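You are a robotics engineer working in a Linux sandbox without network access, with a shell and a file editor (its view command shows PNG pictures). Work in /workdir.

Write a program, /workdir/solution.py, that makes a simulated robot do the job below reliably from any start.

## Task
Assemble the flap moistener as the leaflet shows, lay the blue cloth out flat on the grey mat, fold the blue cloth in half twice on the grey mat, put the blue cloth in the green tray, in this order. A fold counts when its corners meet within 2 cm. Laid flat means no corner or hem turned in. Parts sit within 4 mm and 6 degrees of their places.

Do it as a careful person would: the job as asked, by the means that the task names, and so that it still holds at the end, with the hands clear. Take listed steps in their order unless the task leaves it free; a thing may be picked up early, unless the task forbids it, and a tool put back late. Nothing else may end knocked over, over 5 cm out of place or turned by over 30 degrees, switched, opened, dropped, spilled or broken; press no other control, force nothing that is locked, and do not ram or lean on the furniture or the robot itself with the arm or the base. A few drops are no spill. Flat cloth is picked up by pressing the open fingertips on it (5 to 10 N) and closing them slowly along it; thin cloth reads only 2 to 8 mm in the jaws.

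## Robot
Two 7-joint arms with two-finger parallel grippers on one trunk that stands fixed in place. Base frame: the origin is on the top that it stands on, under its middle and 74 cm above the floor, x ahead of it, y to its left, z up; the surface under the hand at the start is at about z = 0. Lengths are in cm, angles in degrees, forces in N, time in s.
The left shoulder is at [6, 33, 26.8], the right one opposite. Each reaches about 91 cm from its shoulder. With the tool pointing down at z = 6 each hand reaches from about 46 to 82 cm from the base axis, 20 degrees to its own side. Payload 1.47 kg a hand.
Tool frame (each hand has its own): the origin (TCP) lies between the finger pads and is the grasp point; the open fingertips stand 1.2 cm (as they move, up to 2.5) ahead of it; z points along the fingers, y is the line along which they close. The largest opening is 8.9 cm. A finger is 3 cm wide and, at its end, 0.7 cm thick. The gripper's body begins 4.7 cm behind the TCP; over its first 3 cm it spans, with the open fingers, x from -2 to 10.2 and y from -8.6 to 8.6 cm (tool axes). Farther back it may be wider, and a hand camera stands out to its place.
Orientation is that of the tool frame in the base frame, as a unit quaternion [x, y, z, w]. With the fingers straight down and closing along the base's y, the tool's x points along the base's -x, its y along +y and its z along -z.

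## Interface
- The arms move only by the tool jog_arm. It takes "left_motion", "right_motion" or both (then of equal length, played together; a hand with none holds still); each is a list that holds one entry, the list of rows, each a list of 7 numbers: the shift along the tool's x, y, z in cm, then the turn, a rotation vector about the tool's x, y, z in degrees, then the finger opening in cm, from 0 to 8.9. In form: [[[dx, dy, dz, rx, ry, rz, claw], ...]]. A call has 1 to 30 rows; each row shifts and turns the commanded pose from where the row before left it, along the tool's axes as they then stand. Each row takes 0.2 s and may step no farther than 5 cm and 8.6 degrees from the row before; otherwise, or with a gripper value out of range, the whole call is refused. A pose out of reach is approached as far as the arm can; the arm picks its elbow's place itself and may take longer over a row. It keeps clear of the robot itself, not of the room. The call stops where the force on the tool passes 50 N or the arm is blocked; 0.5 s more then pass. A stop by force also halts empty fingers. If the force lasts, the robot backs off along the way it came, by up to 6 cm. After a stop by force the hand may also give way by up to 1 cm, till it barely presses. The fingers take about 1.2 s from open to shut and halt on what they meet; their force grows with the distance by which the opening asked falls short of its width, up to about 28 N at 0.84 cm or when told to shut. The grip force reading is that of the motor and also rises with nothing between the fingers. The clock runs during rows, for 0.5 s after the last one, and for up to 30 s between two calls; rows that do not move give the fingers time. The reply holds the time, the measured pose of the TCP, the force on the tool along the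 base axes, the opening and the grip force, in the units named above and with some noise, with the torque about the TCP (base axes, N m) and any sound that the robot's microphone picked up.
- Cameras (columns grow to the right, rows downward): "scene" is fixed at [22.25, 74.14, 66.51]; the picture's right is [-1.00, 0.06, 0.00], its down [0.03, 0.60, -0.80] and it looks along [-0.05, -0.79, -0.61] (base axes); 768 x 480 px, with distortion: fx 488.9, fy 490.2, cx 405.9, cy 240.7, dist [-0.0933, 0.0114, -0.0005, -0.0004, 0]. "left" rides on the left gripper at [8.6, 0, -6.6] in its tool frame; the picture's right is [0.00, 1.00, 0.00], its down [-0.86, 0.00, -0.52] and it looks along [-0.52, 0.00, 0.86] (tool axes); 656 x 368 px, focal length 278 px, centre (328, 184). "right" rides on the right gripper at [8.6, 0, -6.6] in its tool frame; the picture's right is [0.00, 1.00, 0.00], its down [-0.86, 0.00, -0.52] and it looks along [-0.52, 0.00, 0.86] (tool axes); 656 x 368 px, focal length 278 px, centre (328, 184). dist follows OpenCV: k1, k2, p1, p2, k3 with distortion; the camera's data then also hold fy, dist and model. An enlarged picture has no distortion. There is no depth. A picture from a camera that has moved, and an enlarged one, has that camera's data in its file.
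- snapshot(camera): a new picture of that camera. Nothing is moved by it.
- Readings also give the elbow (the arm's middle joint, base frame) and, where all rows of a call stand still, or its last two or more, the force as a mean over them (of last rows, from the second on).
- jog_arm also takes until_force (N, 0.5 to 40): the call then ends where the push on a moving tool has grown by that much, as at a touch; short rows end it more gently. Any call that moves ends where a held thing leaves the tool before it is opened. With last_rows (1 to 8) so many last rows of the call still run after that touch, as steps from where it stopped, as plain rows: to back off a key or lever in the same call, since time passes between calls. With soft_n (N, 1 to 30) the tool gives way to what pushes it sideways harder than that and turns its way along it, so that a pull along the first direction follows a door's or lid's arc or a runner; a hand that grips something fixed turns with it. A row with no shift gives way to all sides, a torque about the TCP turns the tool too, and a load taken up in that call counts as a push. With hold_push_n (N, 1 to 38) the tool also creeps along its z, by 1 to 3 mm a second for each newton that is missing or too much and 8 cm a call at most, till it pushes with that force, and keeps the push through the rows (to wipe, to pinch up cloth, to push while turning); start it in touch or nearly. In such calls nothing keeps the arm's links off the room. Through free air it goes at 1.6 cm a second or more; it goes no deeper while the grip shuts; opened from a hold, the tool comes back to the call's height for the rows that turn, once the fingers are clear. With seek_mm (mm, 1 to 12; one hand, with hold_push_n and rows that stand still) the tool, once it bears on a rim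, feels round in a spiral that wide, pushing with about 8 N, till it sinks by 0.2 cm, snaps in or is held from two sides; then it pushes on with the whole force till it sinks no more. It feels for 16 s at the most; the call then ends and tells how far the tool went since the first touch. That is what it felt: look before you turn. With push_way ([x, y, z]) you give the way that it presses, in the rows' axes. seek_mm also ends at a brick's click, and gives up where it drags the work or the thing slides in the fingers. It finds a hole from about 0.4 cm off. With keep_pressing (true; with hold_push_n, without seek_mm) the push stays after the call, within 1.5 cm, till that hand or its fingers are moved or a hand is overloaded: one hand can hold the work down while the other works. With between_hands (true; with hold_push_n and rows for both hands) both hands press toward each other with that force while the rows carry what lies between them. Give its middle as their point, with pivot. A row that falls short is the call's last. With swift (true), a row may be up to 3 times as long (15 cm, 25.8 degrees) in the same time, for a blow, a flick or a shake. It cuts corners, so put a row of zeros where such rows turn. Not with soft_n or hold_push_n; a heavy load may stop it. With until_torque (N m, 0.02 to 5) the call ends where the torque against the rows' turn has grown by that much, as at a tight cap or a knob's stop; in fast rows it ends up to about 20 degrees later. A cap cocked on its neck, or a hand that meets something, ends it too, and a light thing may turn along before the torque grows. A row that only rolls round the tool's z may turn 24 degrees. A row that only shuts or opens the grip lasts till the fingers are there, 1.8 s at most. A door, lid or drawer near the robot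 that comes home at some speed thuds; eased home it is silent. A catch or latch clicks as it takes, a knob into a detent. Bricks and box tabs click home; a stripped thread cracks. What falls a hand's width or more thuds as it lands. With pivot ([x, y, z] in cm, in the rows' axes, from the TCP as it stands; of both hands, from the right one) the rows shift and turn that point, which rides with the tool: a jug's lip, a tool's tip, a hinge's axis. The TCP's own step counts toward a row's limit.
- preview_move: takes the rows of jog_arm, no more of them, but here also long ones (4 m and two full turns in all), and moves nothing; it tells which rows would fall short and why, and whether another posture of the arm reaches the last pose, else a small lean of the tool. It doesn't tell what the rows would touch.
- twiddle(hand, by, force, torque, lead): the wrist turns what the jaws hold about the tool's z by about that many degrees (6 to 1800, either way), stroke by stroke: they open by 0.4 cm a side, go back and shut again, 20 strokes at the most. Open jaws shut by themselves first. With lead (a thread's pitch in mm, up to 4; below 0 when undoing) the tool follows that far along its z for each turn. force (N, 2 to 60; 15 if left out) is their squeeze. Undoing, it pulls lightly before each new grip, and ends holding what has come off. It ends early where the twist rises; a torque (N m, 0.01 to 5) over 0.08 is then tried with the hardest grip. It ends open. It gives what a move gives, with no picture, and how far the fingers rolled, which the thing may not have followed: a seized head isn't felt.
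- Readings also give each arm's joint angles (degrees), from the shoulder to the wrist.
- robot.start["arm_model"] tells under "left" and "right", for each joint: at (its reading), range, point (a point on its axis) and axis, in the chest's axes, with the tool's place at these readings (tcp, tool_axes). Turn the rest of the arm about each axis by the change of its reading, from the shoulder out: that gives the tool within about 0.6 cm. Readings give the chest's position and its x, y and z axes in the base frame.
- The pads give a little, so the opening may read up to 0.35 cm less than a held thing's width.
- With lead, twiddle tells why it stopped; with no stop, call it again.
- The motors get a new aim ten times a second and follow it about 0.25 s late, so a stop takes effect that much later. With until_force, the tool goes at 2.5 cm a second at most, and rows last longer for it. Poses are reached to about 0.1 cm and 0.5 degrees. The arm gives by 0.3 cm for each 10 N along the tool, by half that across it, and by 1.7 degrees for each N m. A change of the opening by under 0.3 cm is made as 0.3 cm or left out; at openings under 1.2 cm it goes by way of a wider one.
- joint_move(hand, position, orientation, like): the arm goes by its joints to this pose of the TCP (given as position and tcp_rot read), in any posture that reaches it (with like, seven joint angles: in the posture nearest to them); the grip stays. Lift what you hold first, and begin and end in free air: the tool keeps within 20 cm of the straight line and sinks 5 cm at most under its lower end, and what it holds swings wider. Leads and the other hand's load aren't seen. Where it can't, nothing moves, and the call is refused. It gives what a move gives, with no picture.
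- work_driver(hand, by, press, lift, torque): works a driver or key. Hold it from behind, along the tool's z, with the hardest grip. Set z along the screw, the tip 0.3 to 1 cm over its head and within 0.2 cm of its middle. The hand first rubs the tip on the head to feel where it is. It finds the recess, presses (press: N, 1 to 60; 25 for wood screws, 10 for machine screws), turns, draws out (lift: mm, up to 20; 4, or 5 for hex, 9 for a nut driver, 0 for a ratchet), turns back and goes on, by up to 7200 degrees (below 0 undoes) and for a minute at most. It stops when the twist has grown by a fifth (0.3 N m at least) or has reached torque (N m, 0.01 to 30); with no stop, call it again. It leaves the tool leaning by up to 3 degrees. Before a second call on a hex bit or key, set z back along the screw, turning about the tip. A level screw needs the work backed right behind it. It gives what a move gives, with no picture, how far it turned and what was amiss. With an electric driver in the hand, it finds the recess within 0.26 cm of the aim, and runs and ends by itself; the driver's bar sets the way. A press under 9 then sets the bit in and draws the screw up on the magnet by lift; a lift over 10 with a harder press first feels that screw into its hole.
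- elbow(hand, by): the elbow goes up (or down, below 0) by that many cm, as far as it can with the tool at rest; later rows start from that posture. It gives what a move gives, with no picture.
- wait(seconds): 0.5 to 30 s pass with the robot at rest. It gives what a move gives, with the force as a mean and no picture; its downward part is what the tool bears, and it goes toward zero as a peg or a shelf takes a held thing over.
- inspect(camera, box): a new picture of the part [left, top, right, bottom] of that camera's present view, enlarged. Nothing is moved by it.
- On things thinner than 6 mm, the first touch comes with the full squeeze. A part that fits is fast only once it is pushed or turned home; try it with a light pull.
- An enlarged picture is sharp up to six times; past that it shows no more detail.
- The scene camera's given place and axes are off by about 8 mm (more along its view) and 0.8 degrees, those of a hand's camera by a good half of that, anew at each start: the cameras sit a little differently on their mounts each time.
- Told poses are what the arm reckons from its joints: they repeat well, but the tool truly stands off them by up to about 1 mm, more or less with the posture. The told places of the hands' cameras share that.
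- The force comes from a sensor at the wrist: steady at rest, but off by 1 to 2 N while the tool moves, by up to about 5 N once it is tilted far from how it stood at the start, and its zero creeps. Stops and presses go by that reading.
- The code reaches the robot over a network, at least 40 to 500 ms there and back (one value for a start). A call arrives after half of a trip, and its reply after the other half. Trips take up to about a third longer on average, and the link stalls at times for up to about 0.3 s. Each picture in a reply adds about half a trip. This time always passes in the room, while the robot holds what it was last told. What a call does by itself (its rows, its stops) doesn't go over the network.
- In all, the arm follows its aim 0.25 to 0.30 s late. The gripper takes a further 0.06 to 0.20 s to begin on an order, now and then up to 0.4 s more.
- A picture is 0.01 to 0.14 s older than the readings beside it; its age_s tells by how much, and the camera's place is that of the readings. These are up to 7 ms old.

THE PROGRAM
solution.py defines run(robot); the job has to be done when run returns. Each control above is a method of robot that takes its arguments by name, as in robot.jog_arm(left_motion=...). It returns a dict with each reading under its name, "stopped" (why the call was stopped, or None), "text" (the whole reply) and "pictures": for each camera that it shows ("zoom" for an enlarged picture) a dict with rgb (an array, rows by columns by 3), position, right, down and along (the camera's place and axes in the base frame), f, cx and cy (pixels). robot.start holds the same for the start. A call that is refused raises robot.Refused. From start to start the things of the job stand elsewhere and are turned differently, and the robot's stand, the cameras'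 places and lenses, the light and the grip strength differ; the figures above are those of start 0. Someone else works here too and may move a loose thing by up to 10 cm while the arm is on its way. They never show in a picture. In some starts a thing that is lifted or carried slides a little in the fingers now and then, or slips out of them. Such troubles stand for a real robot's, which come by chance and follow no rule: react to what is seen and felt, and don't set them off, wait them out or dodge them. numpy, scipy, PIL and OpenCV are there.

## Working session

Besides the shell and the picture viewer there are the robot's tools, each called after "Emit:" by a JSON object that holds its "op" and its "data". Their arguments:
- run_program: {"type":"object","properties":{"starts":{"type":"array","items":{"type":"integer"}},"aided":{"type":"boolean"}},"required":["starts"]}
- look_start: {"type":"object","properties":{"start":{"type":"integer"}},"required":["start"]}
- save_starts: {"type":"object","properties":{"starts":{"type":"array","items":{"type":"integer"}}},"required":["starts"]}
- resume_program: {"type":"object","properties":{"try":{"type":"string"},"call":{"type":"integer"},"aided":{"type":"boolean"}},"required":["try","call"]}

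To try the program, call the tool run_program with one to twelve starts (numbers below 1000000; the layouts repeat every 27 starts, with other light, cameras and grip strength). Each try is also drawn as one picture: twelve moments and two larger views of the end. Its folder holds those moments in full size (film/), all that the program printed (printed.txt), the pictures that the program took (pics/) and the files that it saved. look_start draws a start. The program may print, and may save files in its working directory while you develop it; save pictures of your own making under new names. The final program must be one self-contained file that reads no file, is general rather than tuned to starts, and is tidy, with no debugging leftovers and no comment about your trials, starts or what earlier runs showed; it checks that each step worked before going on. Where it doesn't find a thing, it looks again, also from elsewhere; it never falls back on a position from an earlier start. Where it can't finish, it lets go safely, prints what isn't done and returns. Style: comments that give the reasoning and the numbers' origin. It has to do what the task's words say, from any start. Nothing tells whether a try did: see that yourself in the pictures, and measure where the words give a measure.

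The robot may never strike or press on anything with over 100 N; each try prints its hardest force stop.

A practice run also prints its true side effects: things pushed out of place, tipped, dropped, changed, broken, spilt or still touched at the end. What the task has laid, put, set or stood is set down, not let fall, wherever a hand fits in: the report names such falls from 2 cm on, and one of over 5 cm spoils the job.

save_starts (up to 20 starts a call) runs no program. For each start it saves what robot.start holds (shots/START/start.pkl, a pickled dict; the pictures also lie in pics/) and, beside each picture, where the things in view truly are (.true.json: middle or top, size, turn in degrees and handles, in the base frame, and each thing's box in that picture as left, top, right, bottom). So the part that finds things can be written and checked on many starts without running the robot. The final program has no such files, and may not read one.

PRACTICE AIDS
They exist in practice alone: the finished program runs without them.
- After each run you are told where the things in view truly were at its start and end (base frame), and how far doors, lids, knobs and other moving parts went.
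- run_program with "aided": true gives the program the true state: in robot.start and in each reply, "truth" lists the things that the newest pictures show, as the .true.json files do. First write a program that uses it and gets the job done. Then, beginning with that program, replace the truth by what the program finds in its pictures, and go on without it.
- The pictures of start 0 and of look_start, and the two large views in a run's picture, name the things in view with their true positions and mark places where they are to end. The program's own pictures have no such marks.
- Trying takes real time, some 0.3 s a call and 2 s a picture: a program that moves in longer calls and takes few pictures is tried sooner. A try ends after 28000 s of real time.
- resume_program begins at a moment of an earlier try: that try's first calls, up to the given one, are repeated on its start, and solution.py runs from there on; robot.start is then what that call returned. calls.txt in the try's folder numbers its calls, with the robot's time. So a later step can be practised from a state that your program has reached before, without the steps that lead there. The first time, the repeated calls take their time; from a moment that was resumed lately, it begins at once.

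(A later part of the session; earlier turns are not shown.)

```bash
cd /workdir; ls; wc -l src/*.py; cat src/k_fold.py
```

```text
__pycache__
dev
pics
runs
shots
solution.py
src
src_v1
src_v2
src_v3
src_v4
src_v5
src_v6
src_v7
src_v8
start0
view
   137 src/a_head.py
   172 src/b_arm.py
   347 src/c_robot.py
   143 src/d_camera.py
   205 src/e_room.py
   169 src/f_cloth_see.py
   139 src/g_pair.py
   352 src/h_parts.py
   469 src/i_assemble.py
   552 src/j_cloth.py
   332 src/k_fold.py
    43 src/m_run.py
  3060 total
# ---------------------------------------------------------------------------------------------
# Folding the cloth
# ---------------------------------------------------------------------------------------------

# The more layers a pinch is to take, the more cloth it needs to get the undermost off the mat.
PAIR_PINCH = (5.8, 3.9)          # two corners that lie on each other
CREASE_PINCH = (4.2, 2.8)        # along a crease
CARRY_PINCH = (3.5, 2.5)         # across a crease
AMPLE = 1.3                      # a plan with this score needs no bettering


def size_after(ways):
    """The cloth's extent after these folds: along the first one's direction, and across it."""
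    return CLOTH_SIDE / np.array([1 + (len(ways) > 0), 1 + (len(ways) > 1)])


def turned(vectors, angle):
    return [way(heading(vector) + angle) for vector in vectors]


class Folder(Spreader):
    """Folds the flat cloth twice and puts it in the tray.

    For the first fold both hands lift it by its middle line and lay it down again, so that
    the halves hang level by themselves. For the second they take one end over to the other.
    `ways` are the directions of the folds made so far; the four corners end in the direction of
    their sum.
    """

    # A held corner's way over to the opposite one, as shares of the length, of the height that a
    # taut cloth would allow and of the tilt. Staying under that height spares the lower half.
    ARC = ((0.04, 0.2, 0), (0.22, 0.68, 0.15), (0.48, 0.92, 0.4), (0.72, 0.75, 0.7),
           (0.92, 0.3, 0.95), (1, 0, 1))
    # Tilted outward by 35 degrees at the end, the jaws lay the pinched tip down pointing the
    # right way. Where there is no room for that, they tilt less or askew: (cost, outward, aside).
    TILTS = sorted(((35 - tilt) / 35 + abs(aside) / 80, tilt, aside)
                   for tilt in (35, 23, 12, 0) for aside in (0, 14, -14, 28, -28))

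    def __init__(self, rig, mat, centre):
        super().__init__(rig, mat, centre)
        self.half_beds = []
        self.begin([])

    def begin(self, ways):
        """Note that the cloth has these folds now, and that nothing has been done to it since."""
        self.ways, self.strokes, self.slides = ways, 0, 0
        self.was_on_mat = self.carried = False

    # ---- plans ----

    def plan_halving(self, quad, floor):
        """(score, poses, grips, how to lay) for lifting the flat cloth by a middle line.

        If it lies a little askew, the lines that halve the angles of its diagonals serve best.
        """
        middle, options = quad.mean(axis=0), []
        for k in range(4):
            along = unit(unit(quad[k] - middle) + unit(quad[k - 1] - middle))
            hems = [((a + b) / 2 - middle) @ along for a, b in (quad[[k, k - 1]], quad[[k - 2, k - 3]])]
            options.append((0, Ridge(middle + along * (hems[0] - 2), left_of(along)),
                            Ridge(middle + along * (hems[1] + 2), left_of(along))))
        span = min(dist(left.xy, right.xy) for _, left, right in options)
        return self.best_lift(HALF, self.half_beds, options, round(span, 1), floor)

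    def grip_at(self, quad, index, out, crease):
        """The grip on a corner of the halved cloth, which is to be folded toward `out`."""
        corner, middle = quad[index], quad.mean(axis=0)
        edges = [unit(quad[k % 4] - corner) for k in (index + 1, index - 1)]
        if (corner - middle) @ crease < 0:
            return Grip(corner, unit(sum(edges)), PAIR_PINCH, 2)
        # At the crease the jaws close along it. The hands are 11 cm apart: this one leans away.
        along, across = sorted(edges, key=lambda edge: -abs(edge @ out))
        return Grip(corner + across * 1.8, along, CREASE_PINCH, 2, crease * 18)

    def arc(self, grip, goal, side, tilt):
        """The spots of a hand that lays one corner on another, lets go and backs off."""
        # As the pinch relaxes, the corner creeps on by some 0.3 cm.
        out, low = -goal.inward, 2.0
        end, lean = goal.xy - out * 0.3, grip.lean + tilt @ np.array([out, left_of(out)])
        swing, radius = wrap(heading(out) - heading(grip.inward)), dist(grip.xy, end) / 2
        spots = [Spot(grip.xy + (end - grip.xy) * share, low + height * (radius - low),
                      side + swing * share, 0, grip.lean + (lean - grip.lean) * part, share == 1)
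                 for share, height, part in self.ARC]
        back = from_rotvec(at(left_of(lean), 0)) @ UP * 3
        return [*grip.spots(side), *spots, Spot(end, low - 0.4, side + swing, 1.5, lean, True),
                Spot(end + back[:2], low + back[2], side + swing, 1.5, lean, True),
                Spot(end + back[:2], 9, side + swing, 1.5, lean / 2)]

    def arcs(self, arm, grip, goal, floor):
        """(cost, spots) of the best few arcs on which this hand could take that corner over."""
        found = []
        for side in grip.sides:
            if self.planner.plan([{arm: grip.spots(side)[1]}], floor)[1]:
                arcs = ((cost, self.arc(grip, goal, side, tilt)) for cost, *tilt in self.TILTS)
                found += itertools.islice((
                    (cost, spots) for cost, spots in arcs
                    if self.planner.plan([{arm: spot} for spot in spots[7:10]], floor + cost)[1]), 5)
        return found

    def plan_fold(self, quad, crease, floor):
        """(score, poses, grips, direction) of the best second fold."""
        best = (floor, None, None, None)
        for out in [out for out in normals_of(quad) if abs(out @ crease) < 0.5]:
            order, grips = np.argsort(quad @ out), [self.grip_at(quad, k, out, crease) for k in range(4)]
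            goals = {held: next(k for k in order[2:] if (k - held) % 2) for held in order[:2]}
            folded = np.array([(corner + quad[goals.get(k, k)]) / 2 for k, corner in enumerate(quad)])
            astray = 6 * self.off_mat(folded)
            for held in (order[:2], order[1::-1]) if best[0] + astray < AMPLE else ():
                choices = []
                for arm, k in zip(self.arms, held):
                    choices.append(self.arcs(arm, grips[k], grips[goals[k]], best[0] + astray)
                                   if all(choices) else [])
                for (a, left), (b, right) in sorted(itertools.product(*choices),
                                                    key=lambda pair: pair[0][0] + pair[1][0]):
                    cost = astray + max(a, b) + min(a, b) / 2
                    spots = [dict(zip(self.arms, both)) for both in zip(left, right)]
                    if self.planner.plan(spots[7:8], best[0] + cost + 0.05)[1] is None:
                        continue
                    score, poses = self.planner.plan(spots, best[0] + cost + 0.05)
                    if poses is not None and self.planner.passable(poses):
                        best = (score - cost, poses, dict(zip(self.arms, (grips[k] for k in held))), out)
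        return best

    def plan_carry(self, quad, ways, floor):
        """(score, poses, grips, direction) for one hand to take the cloth to the tray.

        Held by the middle of the second crease, all four layers hang alike and cannot shift. They
        are drawn in over the tray's rim, so that the corners trail and do not stub on its floor.
        """
        best, tray = (floor, None, None, None), self.rig.obstacles["tray"]
        crease = quad[np.argsort(quad @ ways[1])[:2]].mean(axis=0)
        grip = Grip(crease - 0.3 * ways[0], ways[1], CARRY_PINCH, 1)
        hang, ahead = CLOTH_SIDE / 2 - grip.depth, CLOTH_SIDE / 4 - grip.depth
        rim = ahead + tray.half[0]
        for arm, side in itertools.product(self.arms, grip.sides):
            lifting = [*grip.spots(side), Spot(grip.xy + grip.inward, 5, side),
                       Spot(grip.xy + grip.inward * hang * 0.6, hang + 4, side)]
            most, lift = self.planner.plan([{arm: spot} for spot in lifting], best[0] + 0.05)
            for onward in map(way, heading(tray.axes[:, 0]) + np.arange(0, 360, 90)) if lift else ():
                end = tray.centre[:2] + onward * ahead
                swing = wrap(heading(onward) - heading(-grip.inward))
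                laying = [Spot(end - onward * back, z, side + swing) for back, z in (
                    (rim + 5, hang + 7), (rim + 4, hang + 1), (rim - 2, hang - 1), (hang - 2.4, 7),
                    (5.3, 4.5), (2.3, 3.5), (0, 1.0))]
                edge = np.array([at(end - onward * (rim + 4) + left_of(onward) * s, 2) for s in (-7, 0, 7)])
                score, lay = self.planner.plan([{arm: spot} for spot in laying], best[0] + 0.05)
                score = min(score, most) - abs(swing) / 400 + min(self.rig.free(edge) - 1, 0) / 2
                if lay is not None and score > best[0]:
                    best = (score, lift + lay, {arm: grip}, onward)
        return best

    def plan_next(self, quad, ways, floor):
        if len(ways) == 2:
            return self.plan_carry(quad, ways, floor)
        return self.plan_fold(quad, -ways[0], floor) if ways else self.plan_halving(quad, floor)

    def off_mat(self, quad):
        """The share of a rectangle that does not lie on the mat."""
        local = (cover_of(quad, 24) - self.mat[:2]) @ turn(UP, self.mat[2])[:2, :2]
        return float(np.mean((np.abs(local) > np.divide(MAT_SIZE, 2)).any(axis=1)))

    def places(self, ways, now):
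        """(cost, corners, ways) of the places on and round the mat that have room for the cloth.

        The flat cloth cannot be turned by much, so it has to keep in line with the mat.
        """
        options = []
        for u, v, angle in itertools.product(range(-20, 21, 2), range(-12, 21, 2),
                                             range(0, 360, 45) if ways else (-15, 0, 15)):
            middle, toward = self.on_mat(u, v), self.mat[2] + angle
            place = rectangle_at(middle, way(toward), *size_after(ways))
            swing, room = wrap(toward - heading(ways[0])) if ways else 0, self.room_for(place)
            if room > -0.3:
                options.append((3 * self.off_mat(place) + dist(middle, now) / 100 + max(1.5 - room, 0) / 3
                                + (abs(swing) / 300 if ways else abs(angle) / 50),
                                place, turned(ways, swing)))
        return sorted(options, key=lambda option: option[0])

    def site(self, ways, now, floor=-6.0):
        """(corners, ways) at the place that best suits the next step; None if none beats `floor`.

        Where the robot stands close to the mat, the part that is to be lifted may have to
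        overhang it.
        """
        best = (floor, None)
        for cost, place, new_ways in self.places(ways, now):
            least = max(best[0] + cost + 0.15, -2.5)
            if least > AMPLE or cost > 2.2:
                break
            score, poses = self.plan_next(place, new_ways, least)[:2]
            if poses is not None:
                best = (score - cost, (place, new_ways))
        return best[1]

    def lay_out_plans(self):
        """Choose where the halved cloth is to be laid, and from that where the flat one is."""
        site = self.site([way(0)], self.mat[:2])
        goal, ways = (site[0].mean(axis=0), site[1]) if site else (self.mat[:2], [way(self.mat[2])])
        self.half_beds = sorted((
            (4 * self.off_mat(place) + 0.3 * (self.overhang(place) > -1) + dist(place.mean(axis=0), goal) / 40
             + abs(wrap(heading(new[0]) - heading(ways[0]), 180)) / 300, place.mean(axis=0), heading(-new[0]))
            for _, place, new in self.places(ways, goal)), key=lambda bed: bed[0])[:150]
        site = self.site([], self.mat[:2])
        self.home = site[0].mean(axis=0) if site else self.mat[:2]

    # ---- moves ----

    def halve(self, outline, poses, grips, how):
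        """Both hands lift the flat cloth by its middle line and lay it down with that ahead."""
        self.pinch(grips, poses, outline)
        self.begin([])
        self.lead(poses[2:4], 2.0)
        self.lay(poses[4:], how[1])
        self.begin([-way(how[1][2])])

    def fold(self, outline, poses, grips, out):
        """Both hands take one end of the halved cloth and lay it on the other."""
        rig, quad = self.rig, outline.quad()
        self.pinch(grips, poses, outline)
        for arm, grip in grips.items():
            # What was pinched off the planned place is to land mirrored in the fold.
            miss = arm.tips()[:2] - grip.xy
            for pose, share in zip(poses[2:], [share for share, _, _ in self.ARC] + [1] * 3):
                p, r, claw = pose[arm]
                pose[arm] = (p + at(miss - 2 * share * (miss @ out) * out, 0), r, claw)
        self.begin([*self.ways, out])
        self.centre = quad.mean(axis=0) + out * np.ptp(quad @ out) / 4
        self.lead(poses[2:-3], 2.0)
        # The jaws open only a little, and slowly, so that they do not flick the corners.
        rig.jog({arm: rig.line((arm.aim_p, arm.aim_r, 0), pose, count=4) + [pose] * 2
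                 for arm, pose in poses[-3].items()})
        for arm in self.arms:
            arm.busy = False
        rig.move_both(poses[-2:-1], 1.0)
        rig.move_both(poses[-1:])

    def carry(self, outline, poses, grips, onward):
        """One hand takes the folded cloth and draws it down into the tray."""
        arm, ways = next(iter(grips)), self.ways
        self.pinch(grips, poses[:4], outline)
        self.begin([])
        self.lead(poses[2:4], 2.0)
        hanging = np.array([(x, 0, z, 2.0) for x in (-6, 0, 6) for z in (6, 13)])
        self.rig.travel(arm, *poses[4][arm], load=hanging)
        self.centre = self.rig.obstacles["tray"].centre[:2]
        self.lead(poses[5:], 1.5)
        self.release([arm])
        self.begin(turned(ways, heading(onward) - heading(-ways[1])))
        self.was_on_mat = self.carried = True

    def bring(self, outline, place, ways):
        """Slide the cloth to this place; the first time, to the nearest one wholly on the mat."""
        if not self.was_on_mat:
            place, ways = next((option[1:] for option in self.places(ways, place.mean(axis=0))
                                if self.overhang(option[1]) < -0.7), (place, ways))
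        swing = (wrap(heading(ways[0]) - heading(self.ways[0])) if ways else
                 wrap(heading(normals_of(place)[0]) - heading(normals_of(outline.quad())[0]), 90))
        self.slides += 1
        self.slide(outline, place.mean(axis=0), swing)
        self.ways = ways

    # ---- checks ----

    def misfit(self, outline):
        """By how much the outline's worst side differs from that of the cloth as it should lie."""
        quad = outline.quad()
        first = self.ways[0] if self.ways else normals_of(quad)[0]
        edges = np.roll(quad, -1, axis=0) - quad
        wanted = [size_after(self.ways)[int(abs(unit(edge) @ first) < 0.7)] for edge in edges]
        return float(np.abs(sides_of(quad) - wanted).max())

    def neaten(self, outline):
        """Smooth the corners that may be curled; False once there is no more to be done."""
        if not self.ways:
            # A flat corner shows up to 0.6 short, and one with an old crease in it a little more.
            worked = self.strokes < 8 and self.smooth(outline, 0.8 + 0.05 * self.strokes, self.strokes)
        else:
            # A curl in an upper layer does not show in the outline, so the pinched pair is stroked.
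            corner = max(outline.quad(), key=lambda corner: corner @ sum(self.ways))
            worked = (len(self.ways) == 2 and not self.strokes
                      and self.stroke(corner, unit(outline.centre - corner), 6.5 + self.carried))
        self.strokes += worked
        return worked

    def step(self):
        """Look at the cloth and do the one thing that it needs next; True once it is in the tray."""
        folds = len(self.ways)
        outline = self.look((34, 29.9, 22)[folds], (0.2, 0.4, 0.7)[folds] + 0.4 * self.carried)
        quad, share = outline.quad(), outline.area / size_after(self.ways).prod()
        self.ways = [max(normals_of(quad), key=lambda normal: normal @ old) for old in self.ways]
        misfit, cut = self.misfit(outline), -min(map(outline.depth, quad))
        if share > 0.88 and misfit < 1.8 and self.neaten(outline):
            return False
        if share < 0.93 or misfit > (1.5, LIMIT, LIMIT)[folds] or cut > (1.2, 2.5, 2.5)[folds]:
            loose = sum(self.ways, np.zeros(2))
            self.begin([])
            self.open_out(outline, loose)
            return False
        if folds == 2:
            tray = find_tray(self.rig, [])
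            self.planner.known.clear()
            if self.carried and tray.inside(quad).min() > 1.0:
                return True
        self.was_on_mat |= self.overhang(quad) < (0.3 if self.slides < 2 else 1.5)
        score, *plan = self.plan_next(quad, self.ways, -2.5)
        # A slide has to be worth its while, and more so each time.
        enough = score - 3 * self.off_mat(quad) + 0.4 * (1 + self.slides) ** 2
        better = None if self.carried else self.site(
            self.ways, outline.centre, enough if self.was_on_mat and plan[0] else -6.0)
        if better is not None:
            self.bring(outline, *better)
        elif plan[0] is None:
            raise Trouble("the hands have no room for the cloth's next step")
        else:
            (self.halve, self.fold, self.carry)[folds](outline, *plan)
        return False

    def put_away(self):
        self.lay_out_plans()
        for _ in range(ROUNDS):
            try:
                if self.step():
                    return
            except Trouble as trouble:
                print(f"cloth: {trouble}; looking again")
                self.put_down()
        raise Trouble("the cloth is not folded in the tray")


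ROUNDS = 45
LIMIT = 1.1
```

```bash
cd /workdir; cat src/j_cloth.py
```

```text
# ---------------------------------------------------------------------------------------------
# Handling the cloth
# ---------------------------------------------------------------------------------------------

CLOTH_HOVER = 9.0        # clear of the crumpled cloth, which stands up to 6.5 high
HOLDING = 0.05           # the jaws read 0.00 when empty, about 0.1 on one layer
FIRM = 0.14              # and 0.16 or more on a tuft, which holds much better
LAYER = 0.16             # a layer's thickness under a fingertip, from the wrist's torque
# A pinch is the jaws' opening, and how far inside the cloth's edge the inner finger stands.
CORNER_PINCH = (3.0, 3.3)


class Grip:
    """A place to pinch. The inner finger stays there while the outer one gathers the cloth.

    With both fingers on the cloth (`layers` is 0), or with pads that rock, only the uppermost
    layer comes up. To get them all, the outer finger has to scrape along the top beside them.
    """

    CREEP = 1.0      # a second try opens wider, and goes this much farther in for each cm of that

    def __init__(self, edge, inward, pinch, layers=0, lean=(0.0, 0.0)):
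        self.opening, self.depth = pinch
        self.inward, self.xy, self.lean = inward, edge + inward * self.depth, np.array(lean)
        self.sides, self.layers = (heading(inward) + 90, heading(inward) - 90), layers

    @classmethod
    def on(cls, corner):
        """A pinch creases the cloth for good, so it takes no more of a corner than it must."""
        return cls(corner.xy + corner.inward * max(corner.cut - 1.0, 0), corner.inward, CORNER_PINCH)

    def hold(self):
        """Where the fingertips are once they have shut."""
        return self.xy

    def dip(self, opening):
        """The outward lean that has one fingertip (0.7 thick) on the layers and one on the top."""
        return min(np.degrees(self.layers * LAYER / (opening + 0.7)), 10.0)

    def spots(self, side):
        """Over the place, and down on it."""
        xy = self.xy - self.inward * self.opening / 2
        return (Spot(xy, CLOTH_HOVER, side, self.opening, self.lean),
                Spot(xy - unit(self.lean) * 0.8, 0, side, self.opening,
                     self.lean - self.inward * self.dip(self.opening), self.layers > 0))

    def closing(self, p, r, opening):
        """The poses, 3 to a centimetre, in which the jaws shut about the inner fingertip."""
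        def to_inner(gap):
            return np.array([0, np.sign(r[:2, 1] @ self.inward) * (gap + 0.7) / 2, tip_lead(opening)])

        path, inner = [], p + r @ to_inner(opening)
        for gap in (opening, *np.linspace(opening, 0, int(3 * opening)), 0):
            leaning = turn(at(left_of(self.inward), 0), self.dip(self.opening) - self.dip(gap)) @ r
            path.append((inner - leaning @ to_inner(gap), leaning, gap))
        return path


class Ridge(Grip):
    """A pinch astride a line: both fingers move in, so that the line comes up as its crest."""

    CREEP = 0.0

    def __init__(self, xy, across):
        super().__init__(xy, across, (4.0, 2.0))

    def hold(self):
        return self.xy - self.inward * self.depth

    def closing(self, p, r, opening):
        return [(p + r[:, 2] * (tip_lead(opening) - tip_lead(gap)), r, gap)
                for gap in (opening, *np.linspace(opening, 0, int(3 * opening)), 0)]


class ClothHands:
    """What the hands can do with the cloth: see it, pinch it, lead it and let it go."""

    def __init__(self, rig, mat, centre):
        self.rig, self.mat, self.centre = rig, mat, np.array(centre[:2])
        self.arms, self.planner = list(rig.arms.values()), Planner(rig)

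    def masked(self, view):
        """The view less the moistener's well, which is as blue as the cloth."""
        well = self.rig.obstacles["well"]
        view.hide(well.centre + (well.corners() - well.centre) * 1.3)
        return view

    def look(self, size=30.0, level=0.2):
        """The cloth's outline, from as many views as it takes to see all round it."""
        views, outline, distance = [], None, 46.0
        for _ in range(4):
            area = Box(self.centre, self.mat[2], size, size, 0).corners()[::2]
            try:
                views.insert(0, self.masked(self.rig.look_down(
                    area, distance, size < 30 and not views, views[0].pose()[0] if views else None)))
            except Trouble:
                distance = 52.0 if distance < 50 else 38.0
                continue
            outline, whole = trace_cloth(views, self.centre, 36, level)
            if outline is None:
                outline, distance = trace_cloth(views, (28, 0), 72, level)[0], 56.0
            if outline is not None:
                shift, self.centre = dist(outline.centre, self.centre), outline.centre
                if whole and shift < distance / 4:
                    break
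        if outline is None:
            raise Trouble("the cloth is not to be seen")
        return outline

    def touch(self, arm, p):
        self.rig.move(arm, p - 0.8 * UP, step=0.3, until_force=3)

    def still_there(self, arm, outline):
        """Whether the cloth near this hand lies as it was seen: someone may have moved it."""
        view, near = self.masked(self.rig.look(arm)), outline.loop[::3]
        out = -left_of(np.roll(near, -2, axis=0) - np.roll(near, 2, axis=0))
        out *= 1.6 / np.linalg.norm(out, axis=1, keepdims=True)
        inside = (near - out)[np.linalg.norm(near - arm.p[:2], axis=1) < 9]
        outside = (near + out)[np.linalg.norm(near - arm.p[:2], axis=1) < 6]
        right = []
        for points, blue in ((inside, True), (outside, False)):
            pixels = view.project(np.c_[points, np.full(len(points), 0.2)])
            seen = view.sample(navy(view), pixels[None])[0] > CLOTH_BLUE
            right.append((seen == blue)[view.shows(pixels)])
        return all(len(r) < 6 or np.mean(r) > least for r, least in zip(right, (0.4, 0.3)))

    def pinch(self, grips, poses, outline):
        """Go to the first two stations, press the open fingertips on the cloth and close them."""
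        rig, downs = self.rig, poses[1]
        self.planner.approach(poses)
        rig.move_both([{arm: (p + 2.5 * UP, r, claw) for arm, (p, r, claw) in downs.items()}])
        for arm in downs:
            self.touch(arm, downs[arm][0])
        if not self.still_there(arm, outline):
            raise Trouble("the cloth has been moved")
        for arm, (p, r, opening) in downs.items():
            inward = at(grips[arm].inward, 0) * grips[arm].CREEP
            for wider in (0.0, 0.6, 1.2):
                if wider:
                    rig.move(arm, at(p, p[2] + 1.2), r, opening + wider)
                    rig.move(arm, arm.aim_p + inward * wider)
                    self.touch(arm, p + inward * wider)
                rig.jog({arm: grips[arm].closing(arm.aim_p, arm.aim_r, arm.claw)}, hold_push_n=8)
                if arm.opening > FIRM:
                    break
            if arm.opening < HOLDING:
                raise Trouble(f"the {arm.name} hand does not catch the cloth")

    def lead(self, poses, step=3.0):
        """Take the holding hands through these stations."""
        stopped = self.rig.move_both(poses, step)
        if stopped or any(arm.opening < HOLDING for arm in poses[0]):
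            raise Trouble(stopped or "the cloth slipped out of the fingers")

    def release(self, arms, away=None):
        """Open these hands and lift them off the cloth, on to the station `away` if one is given."""
        rig = self.rig
        rig.jog({arm: [(arm.aim_p, arm.aim_r, max(arm.claw, 3.0))] for arm in arms})
        for arm in arms:
            arm.busy = False
        stations = [{arm: (arm.aim_p - 4 * arm.aim_r[:, 2], arm.aim_r, arm.claw) for arm in arms}]
        if away is not None:
            stations.append({arm: (*away[arm][:2], arm.claw) for arm in arms})
        with contextlib.suppress(Trouble):
            rig.move_both(stations, 4.0)
        for arm in arms:
            rig.withdraw(arm, 6.0)

    def rub(self, place, inward, narrow, wide, draw=0.0, level=False):
        """Press the fingertips on the cloth, the inner one at `place`; then draw that one inward
        while the jaws open from `narrow` to `wide`. False if no hand gets there."""
        first, last = place - inward * narrow / 2, place + inward * (draw - wide / 2)
        found = self.planner.one_hand([
            (0, [Spot(first, 7, side, narrow), Spot(first, 0, side, narrow),
                 Spot(last, 0, side, wide), Spot(last, 7, side, wide)])
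            for side in (heading(inward) + 90, heading(inward) - 90)])
        if found is None:
            return False
        arm, poses, _ = found
        self.planner.approach(poses)
        # Leaning by 3 degrees puts the push on the inner finger alone.
        p, r = poses[1][arm][0], turn(at(left_of(inward), 0), 0 if level else 3) @ poses[1][arm][1]
        self.rig.move(arm, p + 2.5 * UP, r)
        self.touch(arm, p)
        outward, path = r[:, 1] * -np.sign(r[:2, 1] @ inward), []
        for share in (0, 0, *np.linspace(0, 1, int(1.5 * (wide - narrow + draw)) + 3), 1, 1):
            opening = narrow + (wide - narrow) * share
            path.append((arm.aim_p + outward * (opening - narrow) / 2 + at(inward, 0) * draw * share
                         + r[:, 2] * (tip_lead(narrow) - tip_lead(opening)), r, opening))
        self.rig.jog({arm: path}, hold_push_n=5 if level else 4)
        self.release([arm], poses[-1])
        return True

    def stroke(self, corner, inward, depth):
        """One fingertip holds the cloth `depth` inside a corner; the other brushes out over it."""
        return self.rub(corner + inward * depth, inward, 1.2, FULL_OPEN)

    def cure(self, outline, corner, attempt):
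        """Work at a corner of the flat cloth whose tip is missing; False if no hand gets there.

        The outline does not tell what ails it, so three remedies take turns. A stroke lays out a
        tip that is turned up. A tug, with the outer fingertip pressed on the very edge, draws out
        a pleat. A tip that is turned under rolls out if the cloth over it is first drawn inward.
        """
        cut = -outline.depth(corner)
        edge = outline.loop[np.linalg.norm(outline.loop - corner, axis=1).argmin()]
        # A flap's tip lies mirrored in its crease, and the stroke has to begin beyond it.
        inward = unit(unit(outline.centre - corner) + unit(edge - corner) * np.clip(cut - 1.5, 0, 2))
        if attempt % 3 == 0 or (attempt % 3 == 1 and cut > 2.5):
            return self.stroke(corner, inward, max(2 * cut + 3.2, 6.5))
        if attempt % 3 == 2:
            self.rub(edge + inward * 1.55, inward, 5.5, 5.5, max(2 * cut - 0.9, 2.5))
        return self.rub(edge + inward * 4.05, inward, 3.5, min(4 + cut, FULL_OPEN), level=True)

    def slide(self, outline, goal, swing):
        """Slide the cloth's middle to `goal`, and turn it, with the open fingertips pressed on it.

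        They press near the edge that leads, so as to draw the cloth rather than push it, and so
        far to the side that the pull itself turns it (0.38 sides is a square's mean radius).
        For a large turn they press in the middle, which only a folded cloth stands.
        """
        middle = outline.quad().mean(axis=0)
        onward, ways, spin = unit(goal - middle), [], abs(swing) > 25
        aside = np.clip(-0.38 ** 2 * outline.area * np.radians(swing) / (dist(goal, middle) + 1), -8, 8)
        leads = [onward * ahead + left_of(onward) * aside for ahead in np.arange(18, 0, -0.5)]
        lead = next((lead for lead in leads if not spin and min(
            outline.depth(middle + lead + left_of(onward) * s) for s in (-5, 5)) > 2), np.zeros(2))
        for share, side in itertools.product((1, 0.7, 0.4, 0), range(0, 360, 90)):
            ways.append((1 - share + side % 180 / 200, [
                Spot(middle + (goal - middle) * s + way(heading(lead) + swing * s) * np.hypot(*lead) * share,
                     z, heading(onward) + side + swing * s, FULL_OPEN)
                for s, z in ((0, 7), (0, 0), (0.5, 0), (1, 0), (1, 7))]))
        found = self.planner.one_hand(ways, -2.0)
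        if found is None:
            raise Trouble("no hand can slide the cloth")
        arm, poses, _ = found
        self.planner.approach(poses)
        p, r, _ = poses[1][arm]
        self.rig.move(arm, p + 2.5 * UP, r)
        self.touch(arm, p)
        path, offset = [(arm.aim_p, arm.aim_r, FULL_OPEN)], arm.aim_p - p
        for end, end_r, _ in (pose[arm] for pose in poses[2:4]):
            count = int(max(dist(end + offset, path[-1][0]), abs(swing) / 9)) + 1
            path += self.rig.line(path[-1], (end + offset, end_r, FULL_OPEN), count=count)
        self.rig.jog({arm: path}, hold_push_n=4)
        self.centre = goal
        self.release([arm], poses[-1])


class Drape:
    """A shape in which two hands lay the cloth down, drawing it after them.

    They hold it `held_in` behind its leading edge, and end `low` over the top with the jaws
    turned by `twist`.
    """

    def __init__(self, width, depth, held_in, twist=0.0, low=0.6):
        self.width, self.depth, self.held_in, self.twist, self.low = width, depth, held_in, twist, low
        self.hang = depth - held_in


SQUARE = Drape(CLOTH_SIDE, CLOTH_SIDE, CORNER_PINCH[1] / np.sqrt(2), twist=45.0)
TRIANGLE = Drape(38.0, 23.0, 1.0)
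HALF = Drape(CLOTH_SIDE, CLOTH_SIDE / 2, 1.0, low=1.0)


class Spreader(ClothHands):
    """Lays the cloth out.

    Hung from one point, its lowest point is a corner. Trailed so over the mat, it shows two
    opposite corners; drawn taut by those, it lies down as a triangle whose short sides are hems;
    drawn taut by a hem, it lies down flat.
    """

    def __init__(self, rig, mat, centre):
        super().__init__(rig, mat, centre)
        self.home = mat[:2]                    # the cloth is spread near here
        self.head = None                       # where it was let go, if it was last trailed
        self.widest, self.stuck, self.trails = 0.0, 0, 0

    def ease(self, xy):
        """0 where a hand can come straight down; below that, by how many cm it is hemmed in."""
        point = at(xy, 1)[None]
        return min(0, dist(xy, (0, 0)) - 17, *(dist(xy, arm.base) - 22 for arm in self.arms),
                   *(thing.distance(point)[0] - 7 for thing in self.rig.obstacles.values()))

    def on_mat(self, along, across):
        """The point this far from the mat's middle along it, and across it toward the wall."""
        back = self.rig.obstacles["wall"].normal
        return self.mat[:2] + along * left_of(back) + across * back

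    def room_for(self, quad):
        """How far a cloth that covered this rectangle would be from everything else."""
        cover = cover_of(quad, 11)
        return self.rig.free(np.c_[cover, np.full(len(cover), 0.5)])

    def beds(self, drape):
        """Places to lay the square or the triangle, best first: (cost, middle, travel heading).

        The hands' next work will be at its corners, so those have to be easy to get at.
        """
        beds = []
        for u, v, toward in itertools.product(range(-18, 19, 3), range(-9, 28, 3),
                                              range(0, 360, 90 if drape is SQUARE else 45)):
            middle, toward = self.on_mat(u, v), self.mat[2] + toward
            room = self.room_for(rectangle_at(middle, way(toward), drape.depth, drape.width))
            if room > 0:
                corners = rectangle_at(middle, way(toward), drape.depth - 4, drape.width - 4)
                if drape is TRIANGLE:
                    corners[[0, 3]] = corners[[0, 3]].mean(axis=0)
                beds.append((dist(middle, self.home) / 20 + max(3 - room, 0) / 2
                             - sum(map(self.ease, corners)) / 3, middle, toward))
        return sorted(beds, key=lambda bed: bed[0])[:80]

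    def abreast(self, middle, across, span, z, cameras, twist=0.0):
        """A station of both hands; `across` is the heading from the right one to the left one.

        With a twist of 45 the jaws close along the diagonals of a cloth that lies to the left
        of that heading.
        """
        return {arm: Spot(middle + sign * way(across) * span / 2, z, across + camera + sign * twist)
                for arm, sign, camera in zip(self.arms, (1, -1), cameras)}

    def laying(self, drape, bed, across, cameras, run_up, span):
        """Stations from hanging to lying. The way follows the curve in which the cloth trails
        over the mat, so that it is drawn a little all the while and its corners straighten.
        They touch down at a shallow angle: a steep one turns them under."""
        hang, toward = drape.hang, way(bed[2])
        end = bed[1] + toward * (drape.depth / 2 - drape.held_in)
        twist = drape.twist * np.sign(way(across + 90) @ -toward)
        return [self.abreast(end - toward * back, across, span - 0.4 * share, z, cameras, twist * share)
                for back, z, share in (
                    (hang + run_up, hang + 4, 0), (hang + run_up - 1, hang + 0.5, 0),
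                    (hang - 3, hang - 4, 0), (0.45 * hang, 0.55 * hang, 0.2), (3, 4.5, 0.8),
                    (0, drape.low, 1))]

    def lifting(self, holds, hanging, cameras):
        """Stations from holds {arm: (point, side)} to the station where the cloth hangs."""
        (left, _), (right, _) = (holds[arm] for arm in self.arms)
        high = [hanging[arm].tip for arm in self.arms]
        across, middle = heading(left - right), (left + right)[:2] / 2
        swing, goal = wrap(heading(high[0] - high[1]) - across), (high[0] + high[1])[:2] / 2
        span = min(dist(left, right) - 1.0, dist(*high))
        first = self.abreast(middle, across, span, max(left[2], 12), cameras)
        return [{arm: Spot(spot.tip, spot.tip[2], spot.side + wrap(holds[arm][1] - spot.side) / 2)
                 for arm, spot in first.items()},
                self.abreast((middle + goal) / 2, across + swing / 2, span, max(left[2], 26), cameras),
                self.abreast(goal, across + swing, span, high[0][2], cameras)]

    def best_bed(self, drape, beds, holds, span, inside=0, before=(), floor=-9.0):
        """(score, poses, how to lay) for hands that hold the cloth at these places.

        `inside` is above 0 if the cloth had better lie to the left of the way from the right hand
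        to the left one, and its size is what the other side costs.
        """
        best, plan = (floor, None, None), self.planner.plan
        start = heading(holds[self.arms[0]][0] - holds[self.arms[1]][0])
        choices = [[c for c in (0, 180) if abs(wrap(holds[arm][1] - start - c)) < 100]
                   for arm in self.arms]
        options = []
        for bed, sense, run_up in itertools.product(beds, (90, -90), (8, 4)):
            swing = abs(wrap(bed[2] + sense - start))
            cost = bed[0] + swing / 300 + (8 - run_up) / 10 + abs(inside) * (inside * sense < 0)
            if swing < 125:
                options.append((cost, bed, bed[2] + sense, run_up))
        for cost, bed, across, run_up in sorted(options, key=lambda option: option[0]):
            for cameras in itertools.product(*choices):
                if 2.0 - cost < best[0] + 0.2:
                    return best
                lay = self.laying(drape, bed, across, cameras, run_up, span)
                below = np.linspace(*(at(spot.tip, 3) for spot in lay[0].values()), 9)
                if self.rig.free(below) < 1.5 or plan(lay[::-1], best[0] + cost + 0.1)[1] is None:
                    continue
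                score, poses = plan([*before, *self.lifting(holds, lay[0], cameras), *lay],
                                    best[0] + cost + 0.1)
                if poses is not None and self.planner.passable(poses):
                    best = (score - cost, poses, (drape, bed, across, cameras, run_up))
        return best

    def best_lift(self, drape, beds, options, span, floor):
        """(score, poses, grips, how to lay) for the best of these (inside, left grip, right grip)."""
        best = (floor, None, None, None)
        for inside, *both in options:
            grips = dict(zip(self.arms, both))
            for sides in itertools.product(*(grip.sides for grip in both)):
                down = [dict(zip(self.arms, spots)) for spots in zip(*map(Grip.spots, both, sides))]
                if self.planner.plan(down, max(best[0], -1.0))[1] is not None:
                    holds = {arm: (at(grips[arm].hold(), 0), side) for arm, side in zip(self.arms, sides)}
                    score, poses, how = self.best_bed(drape, beds, holds, span, inside, down, best[0])
                    if poses is not None:
                        best = (score, poses, grips, how)
        return best

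    def stretch(self, across):
        """Draw the hands apart until the cloth is taut; returns the span that it then has."""
        left, right = self.arms
        slack = (right.force - left.force)[:2] @ way(across) / 2
        for _ in range(4):
            count = int((39 - dist(left.tips(), right.tips())) / 0.8)
            self.rig.jog({arm: [(arm.aim_p + at(way(across), 0) * sign * 0.4 * (k + 1), arm.aim_r, 0)
                                for k in range(max(count, 1))]
                          for arm, sign in ((left, 1), (right, -1))}, until_force=2.5)
            pull = (right.force - left.force)[:2] @ way(across) / 2 - slack
            if min(left.opening, right.opening) < HOLDING:
                break
            if pull > 0.6:
                # The cloth gives by about 0.8 cm for each newton.
                return dist(left.tips(), right.tips()) - 0.8 * min(pull, 2.0) + 0.2
        raise Trouble("the cloth does not come taut")

    def spread(self, outline, first, last, drape, turn_over=False):
        """Take two corners, draw them taut and lay the cloth from them; False if the hands cannot."""
        keep, ends = -3.0 if turn_over else 0.5 * (drape is SQUARE), (Grip.on(first), Grip.on(last))
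        _, poses, grips, how = self.best_lift(
            drape, self.beds(drape), [(keep, *ends[::-1]), (-keep, *ends)], drape.width - 4.2, -9.0)
        if poses is None:
            return False
        self.pinch(grips, poses, outline)
        self.lead(poses[2:5], 4.0)
        span = self.stretch(how[2])
        poses = self.planner.plan(self.laying(*how, span), -3.0)[1]
        # The span tells whether the two corners are neighbours or opposite ones.
        held = SQUARE if span < CLOTH_SIDE else TRIANGLE
        if poses is None or held is not drape or not self.planner.passable(poses):
            holds = {arm: (arm.tips(), side_of(arm.r)) for arm in self.arms}
            _, poses, how = self.best_bed(held, self.beds(held), holds, span)
            if poses is None:
                raise Trouble("the hands have no room to lay the cloth")
        self.lay(poses, how[1])
        return True

    def lay(self, poses, bed):
        self.lead(poses, 2.0)
        self.centre = bed[1]
        self.release(self.arms, poses[-3])

    def trailing(self, arm, tip, side, before=()):
        """(score, poses) for lifting the cloth from there and trailing it, 40 cm long, on the top.

        It is to lie crosswise before the robot, with one end handy for each arm.
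        """
        lines, best = [], (-9.0, None)
        for u, v, slant, sense in itertools.product((-8, -4, 0, 4, 8), range(-12, 25, 6),
                                                    (-40, -20, 0, 20, 40), (90, -90)):
            middle, onward = self.on_mat(u, v), way(sense + slant)
            start, end = middle - onward * 21, middle + onward * 19
            if self.rig.free(np.linspace(at(start, 1), at(end, 1), 9)) > 6:
                lines.append((abs(v) / 25 + abs(u) / 50 + abs(slant) / 80 + dist(tip[:2], start) / 100
                              - (self.ease(start + 3 * onward) + self.ease(end)) / 3, start, onward))
        for cost, start, onward in sorted(lines, key=lambda line: line[0])[:60]:
            for swing in (0, 60, -60):
                if 2.0 - cost - abs(swing) / 200 < best[0] + 0.2:
                    continue
                spots = [*before, Spot(tip, max(tip[2], 14), side),
                         Spot((tip[:2] + start) / 2, max(tip[2], 30), side + swing / 2),
                         *(Spot(start + onward * s, z, side + swing)
                           for s, z in ((0, 39), (14, 28), (28, 14), (38, 4), (40, 1)))]
                score, poses = self.planner.plan([{arm: spot} for spot in spots], best[0] + cost)
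                if poses is not None and self.planner.passable(poses):
                    best = max(best, (score - cost - abs(swing) / 200, poses), key=lambda b: b[0])
        return best

    def lay_trail(self, arm, poses):
        self.lead(poses, 3.5)
        self.head = arm.tips()[:2]
        self.centre = (self.head + poses[-5][arm][0][:2]) / 2
        self.release([arm], poses[-3])

    def trail(self, outline, skip, loose):
        """Take the likeliest of the cloth's own corners, but for the first few, and trail it."""
        def promise(corner):
            if self.head is not None:
                return dist(corner.xy, self.head)
            return (min(*corner.legs, 7) / 7 - corner.oddness()
                    + dist(corner.xy, outline.centre) / 8 + corner.xy @ loose)

        corners = sorted(outline.corners, key=promise, reverse=True)
        for corner in corners[skip:] + corners[:skip]:
            grip = Grip.on(corner)
            _, poses, arm = max(((*self.trailing(arm, at(grip.xy, 0), side, grip.spots(side)), arm)
                                 for arm in self.arms for side in grip.sides
                                 if self.planner.plan([{arm: s} for s in grip.spots(side)])[1]),
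                                key=lambda option: option[0], default=(0, None, None))
            if poses is not None:
                self.pinch({arm: grip}, poses, outline)
                return self.lay_trail(arm, poses[2:])
        raise Trouble("no hand can take the cloth where it lies")

    def put_down(self):
        """After trouble: let go of the cloth, first trailing it on the top if it hangs."""
        self.planner.known.clear()
        busy = [arm for arm in self.arms if arm.busy]
        high = [arm for arm in busy if arm.opening > HOLDING and arm.claw == 0 and arm.tips()[2] > 6]
        if len(busy) > len(high[:1]):
            self.release([arm for arm in busy if arm not in high[:1]])
        for arm in high[:1]:
            with contextlib.suppress(Trouble):
                poses = self.trailing(arm, arm.tips(), side_of(arm.r))[1]
                if poses is not None:
                    self.rig.make_way(self.rig.other(arm), np.vstack(
                        [self.rig.bulk(arm, arm.posture(*pose[arm][:2])) for pose in poses]))
                    self.lay_trail(arm, poses)
            if arm.busy:
                with contextlib.suppress(Trouble):
                    self.rig.move(arm, at(arm.aim_p, 4), step=2, until_force=5)
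                self.release([arm])
        self.rig.regroup()

    def overhang(self, points):
        """How far these points stand out over the mat's edges."""
        local = (np.asarray(points) - self.mat[:2]) @ turn(UP, self.mat[2])[:2, :2]
        return float((np.abs(local) - np.divide(MAT_SIZE, 2)).max())

    def smooth(self, outline, least, attempt):
        """Work at the corners of which more than `least` is missing; False if nothing was done.

        Where the hands cannot get at one, the cloth is slid to a place where they can.
        """
        flawed = [corner for corner in outline.quad() if -outline.depth(corner) > least]
        missed = [corner for corner in flawed if not self.cure(outline, corner, attempt)]
        if not flawed or len(missed) < len(flawed):
            return bool(flawed)
        shifts = [bed[1] - outline.centre for bed in self.beds(SQUARE) if dist(bed[1], outline.centre) > 4]
        if shifts:
            self.slide(outline, outline.centre + min(shifts, key=lambda shift: np.hypot(*shift) / 8 - sum(
                self.ease(corner + shift) for corner in missed)), 0)
        return bool(shifts)

    def open_out(self, outline, loose):
        """One step toward lying flat: spread the cloth by two corners, or else trail it by one.

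        If it is known to be folded, `loose` points to where its own corners lie.
        """
        share, ends = outline.area / CLOTH_SIDE ** 2, outline.ends()
        length, self.stuck = dist(ends[0].xy, ends[1].xy), self.stuck + 1
        if share > min(self.widest + 0.05, 0.8):
            self.widest, self.stuck = share, 0
        if self.head is not None and length > 31:
            pairs = [(*ends, TRIANGLE)]
        elif self.head is None and share > 0.33 and self.stuck < 3:
            pairs = [(a, b, SQUARE) for doubt, a, b in outline.hems()[:4]
                     if doubt < 1 + share and (a.xy + b.xy - 2 * outline.centre) @ loose >= 0]
        else:
            pairs = []
        # What cannot be smoothed out is tucked under, and will lie on top once it is turned over.
        if any(self.spread(outline, *pair, share > 0.9) for pair in pairs):
            self.head, self.trails = None, 0
        else:
            # A folded cloth can be trailed to and fro by its creases for ever: break that round.
            self.widest, self.stuck, self.trails = 0.0, 0, self.trails + 1
            self.trail(outline, int(self.trails % 3 == 0 and length < 31), loose)
```

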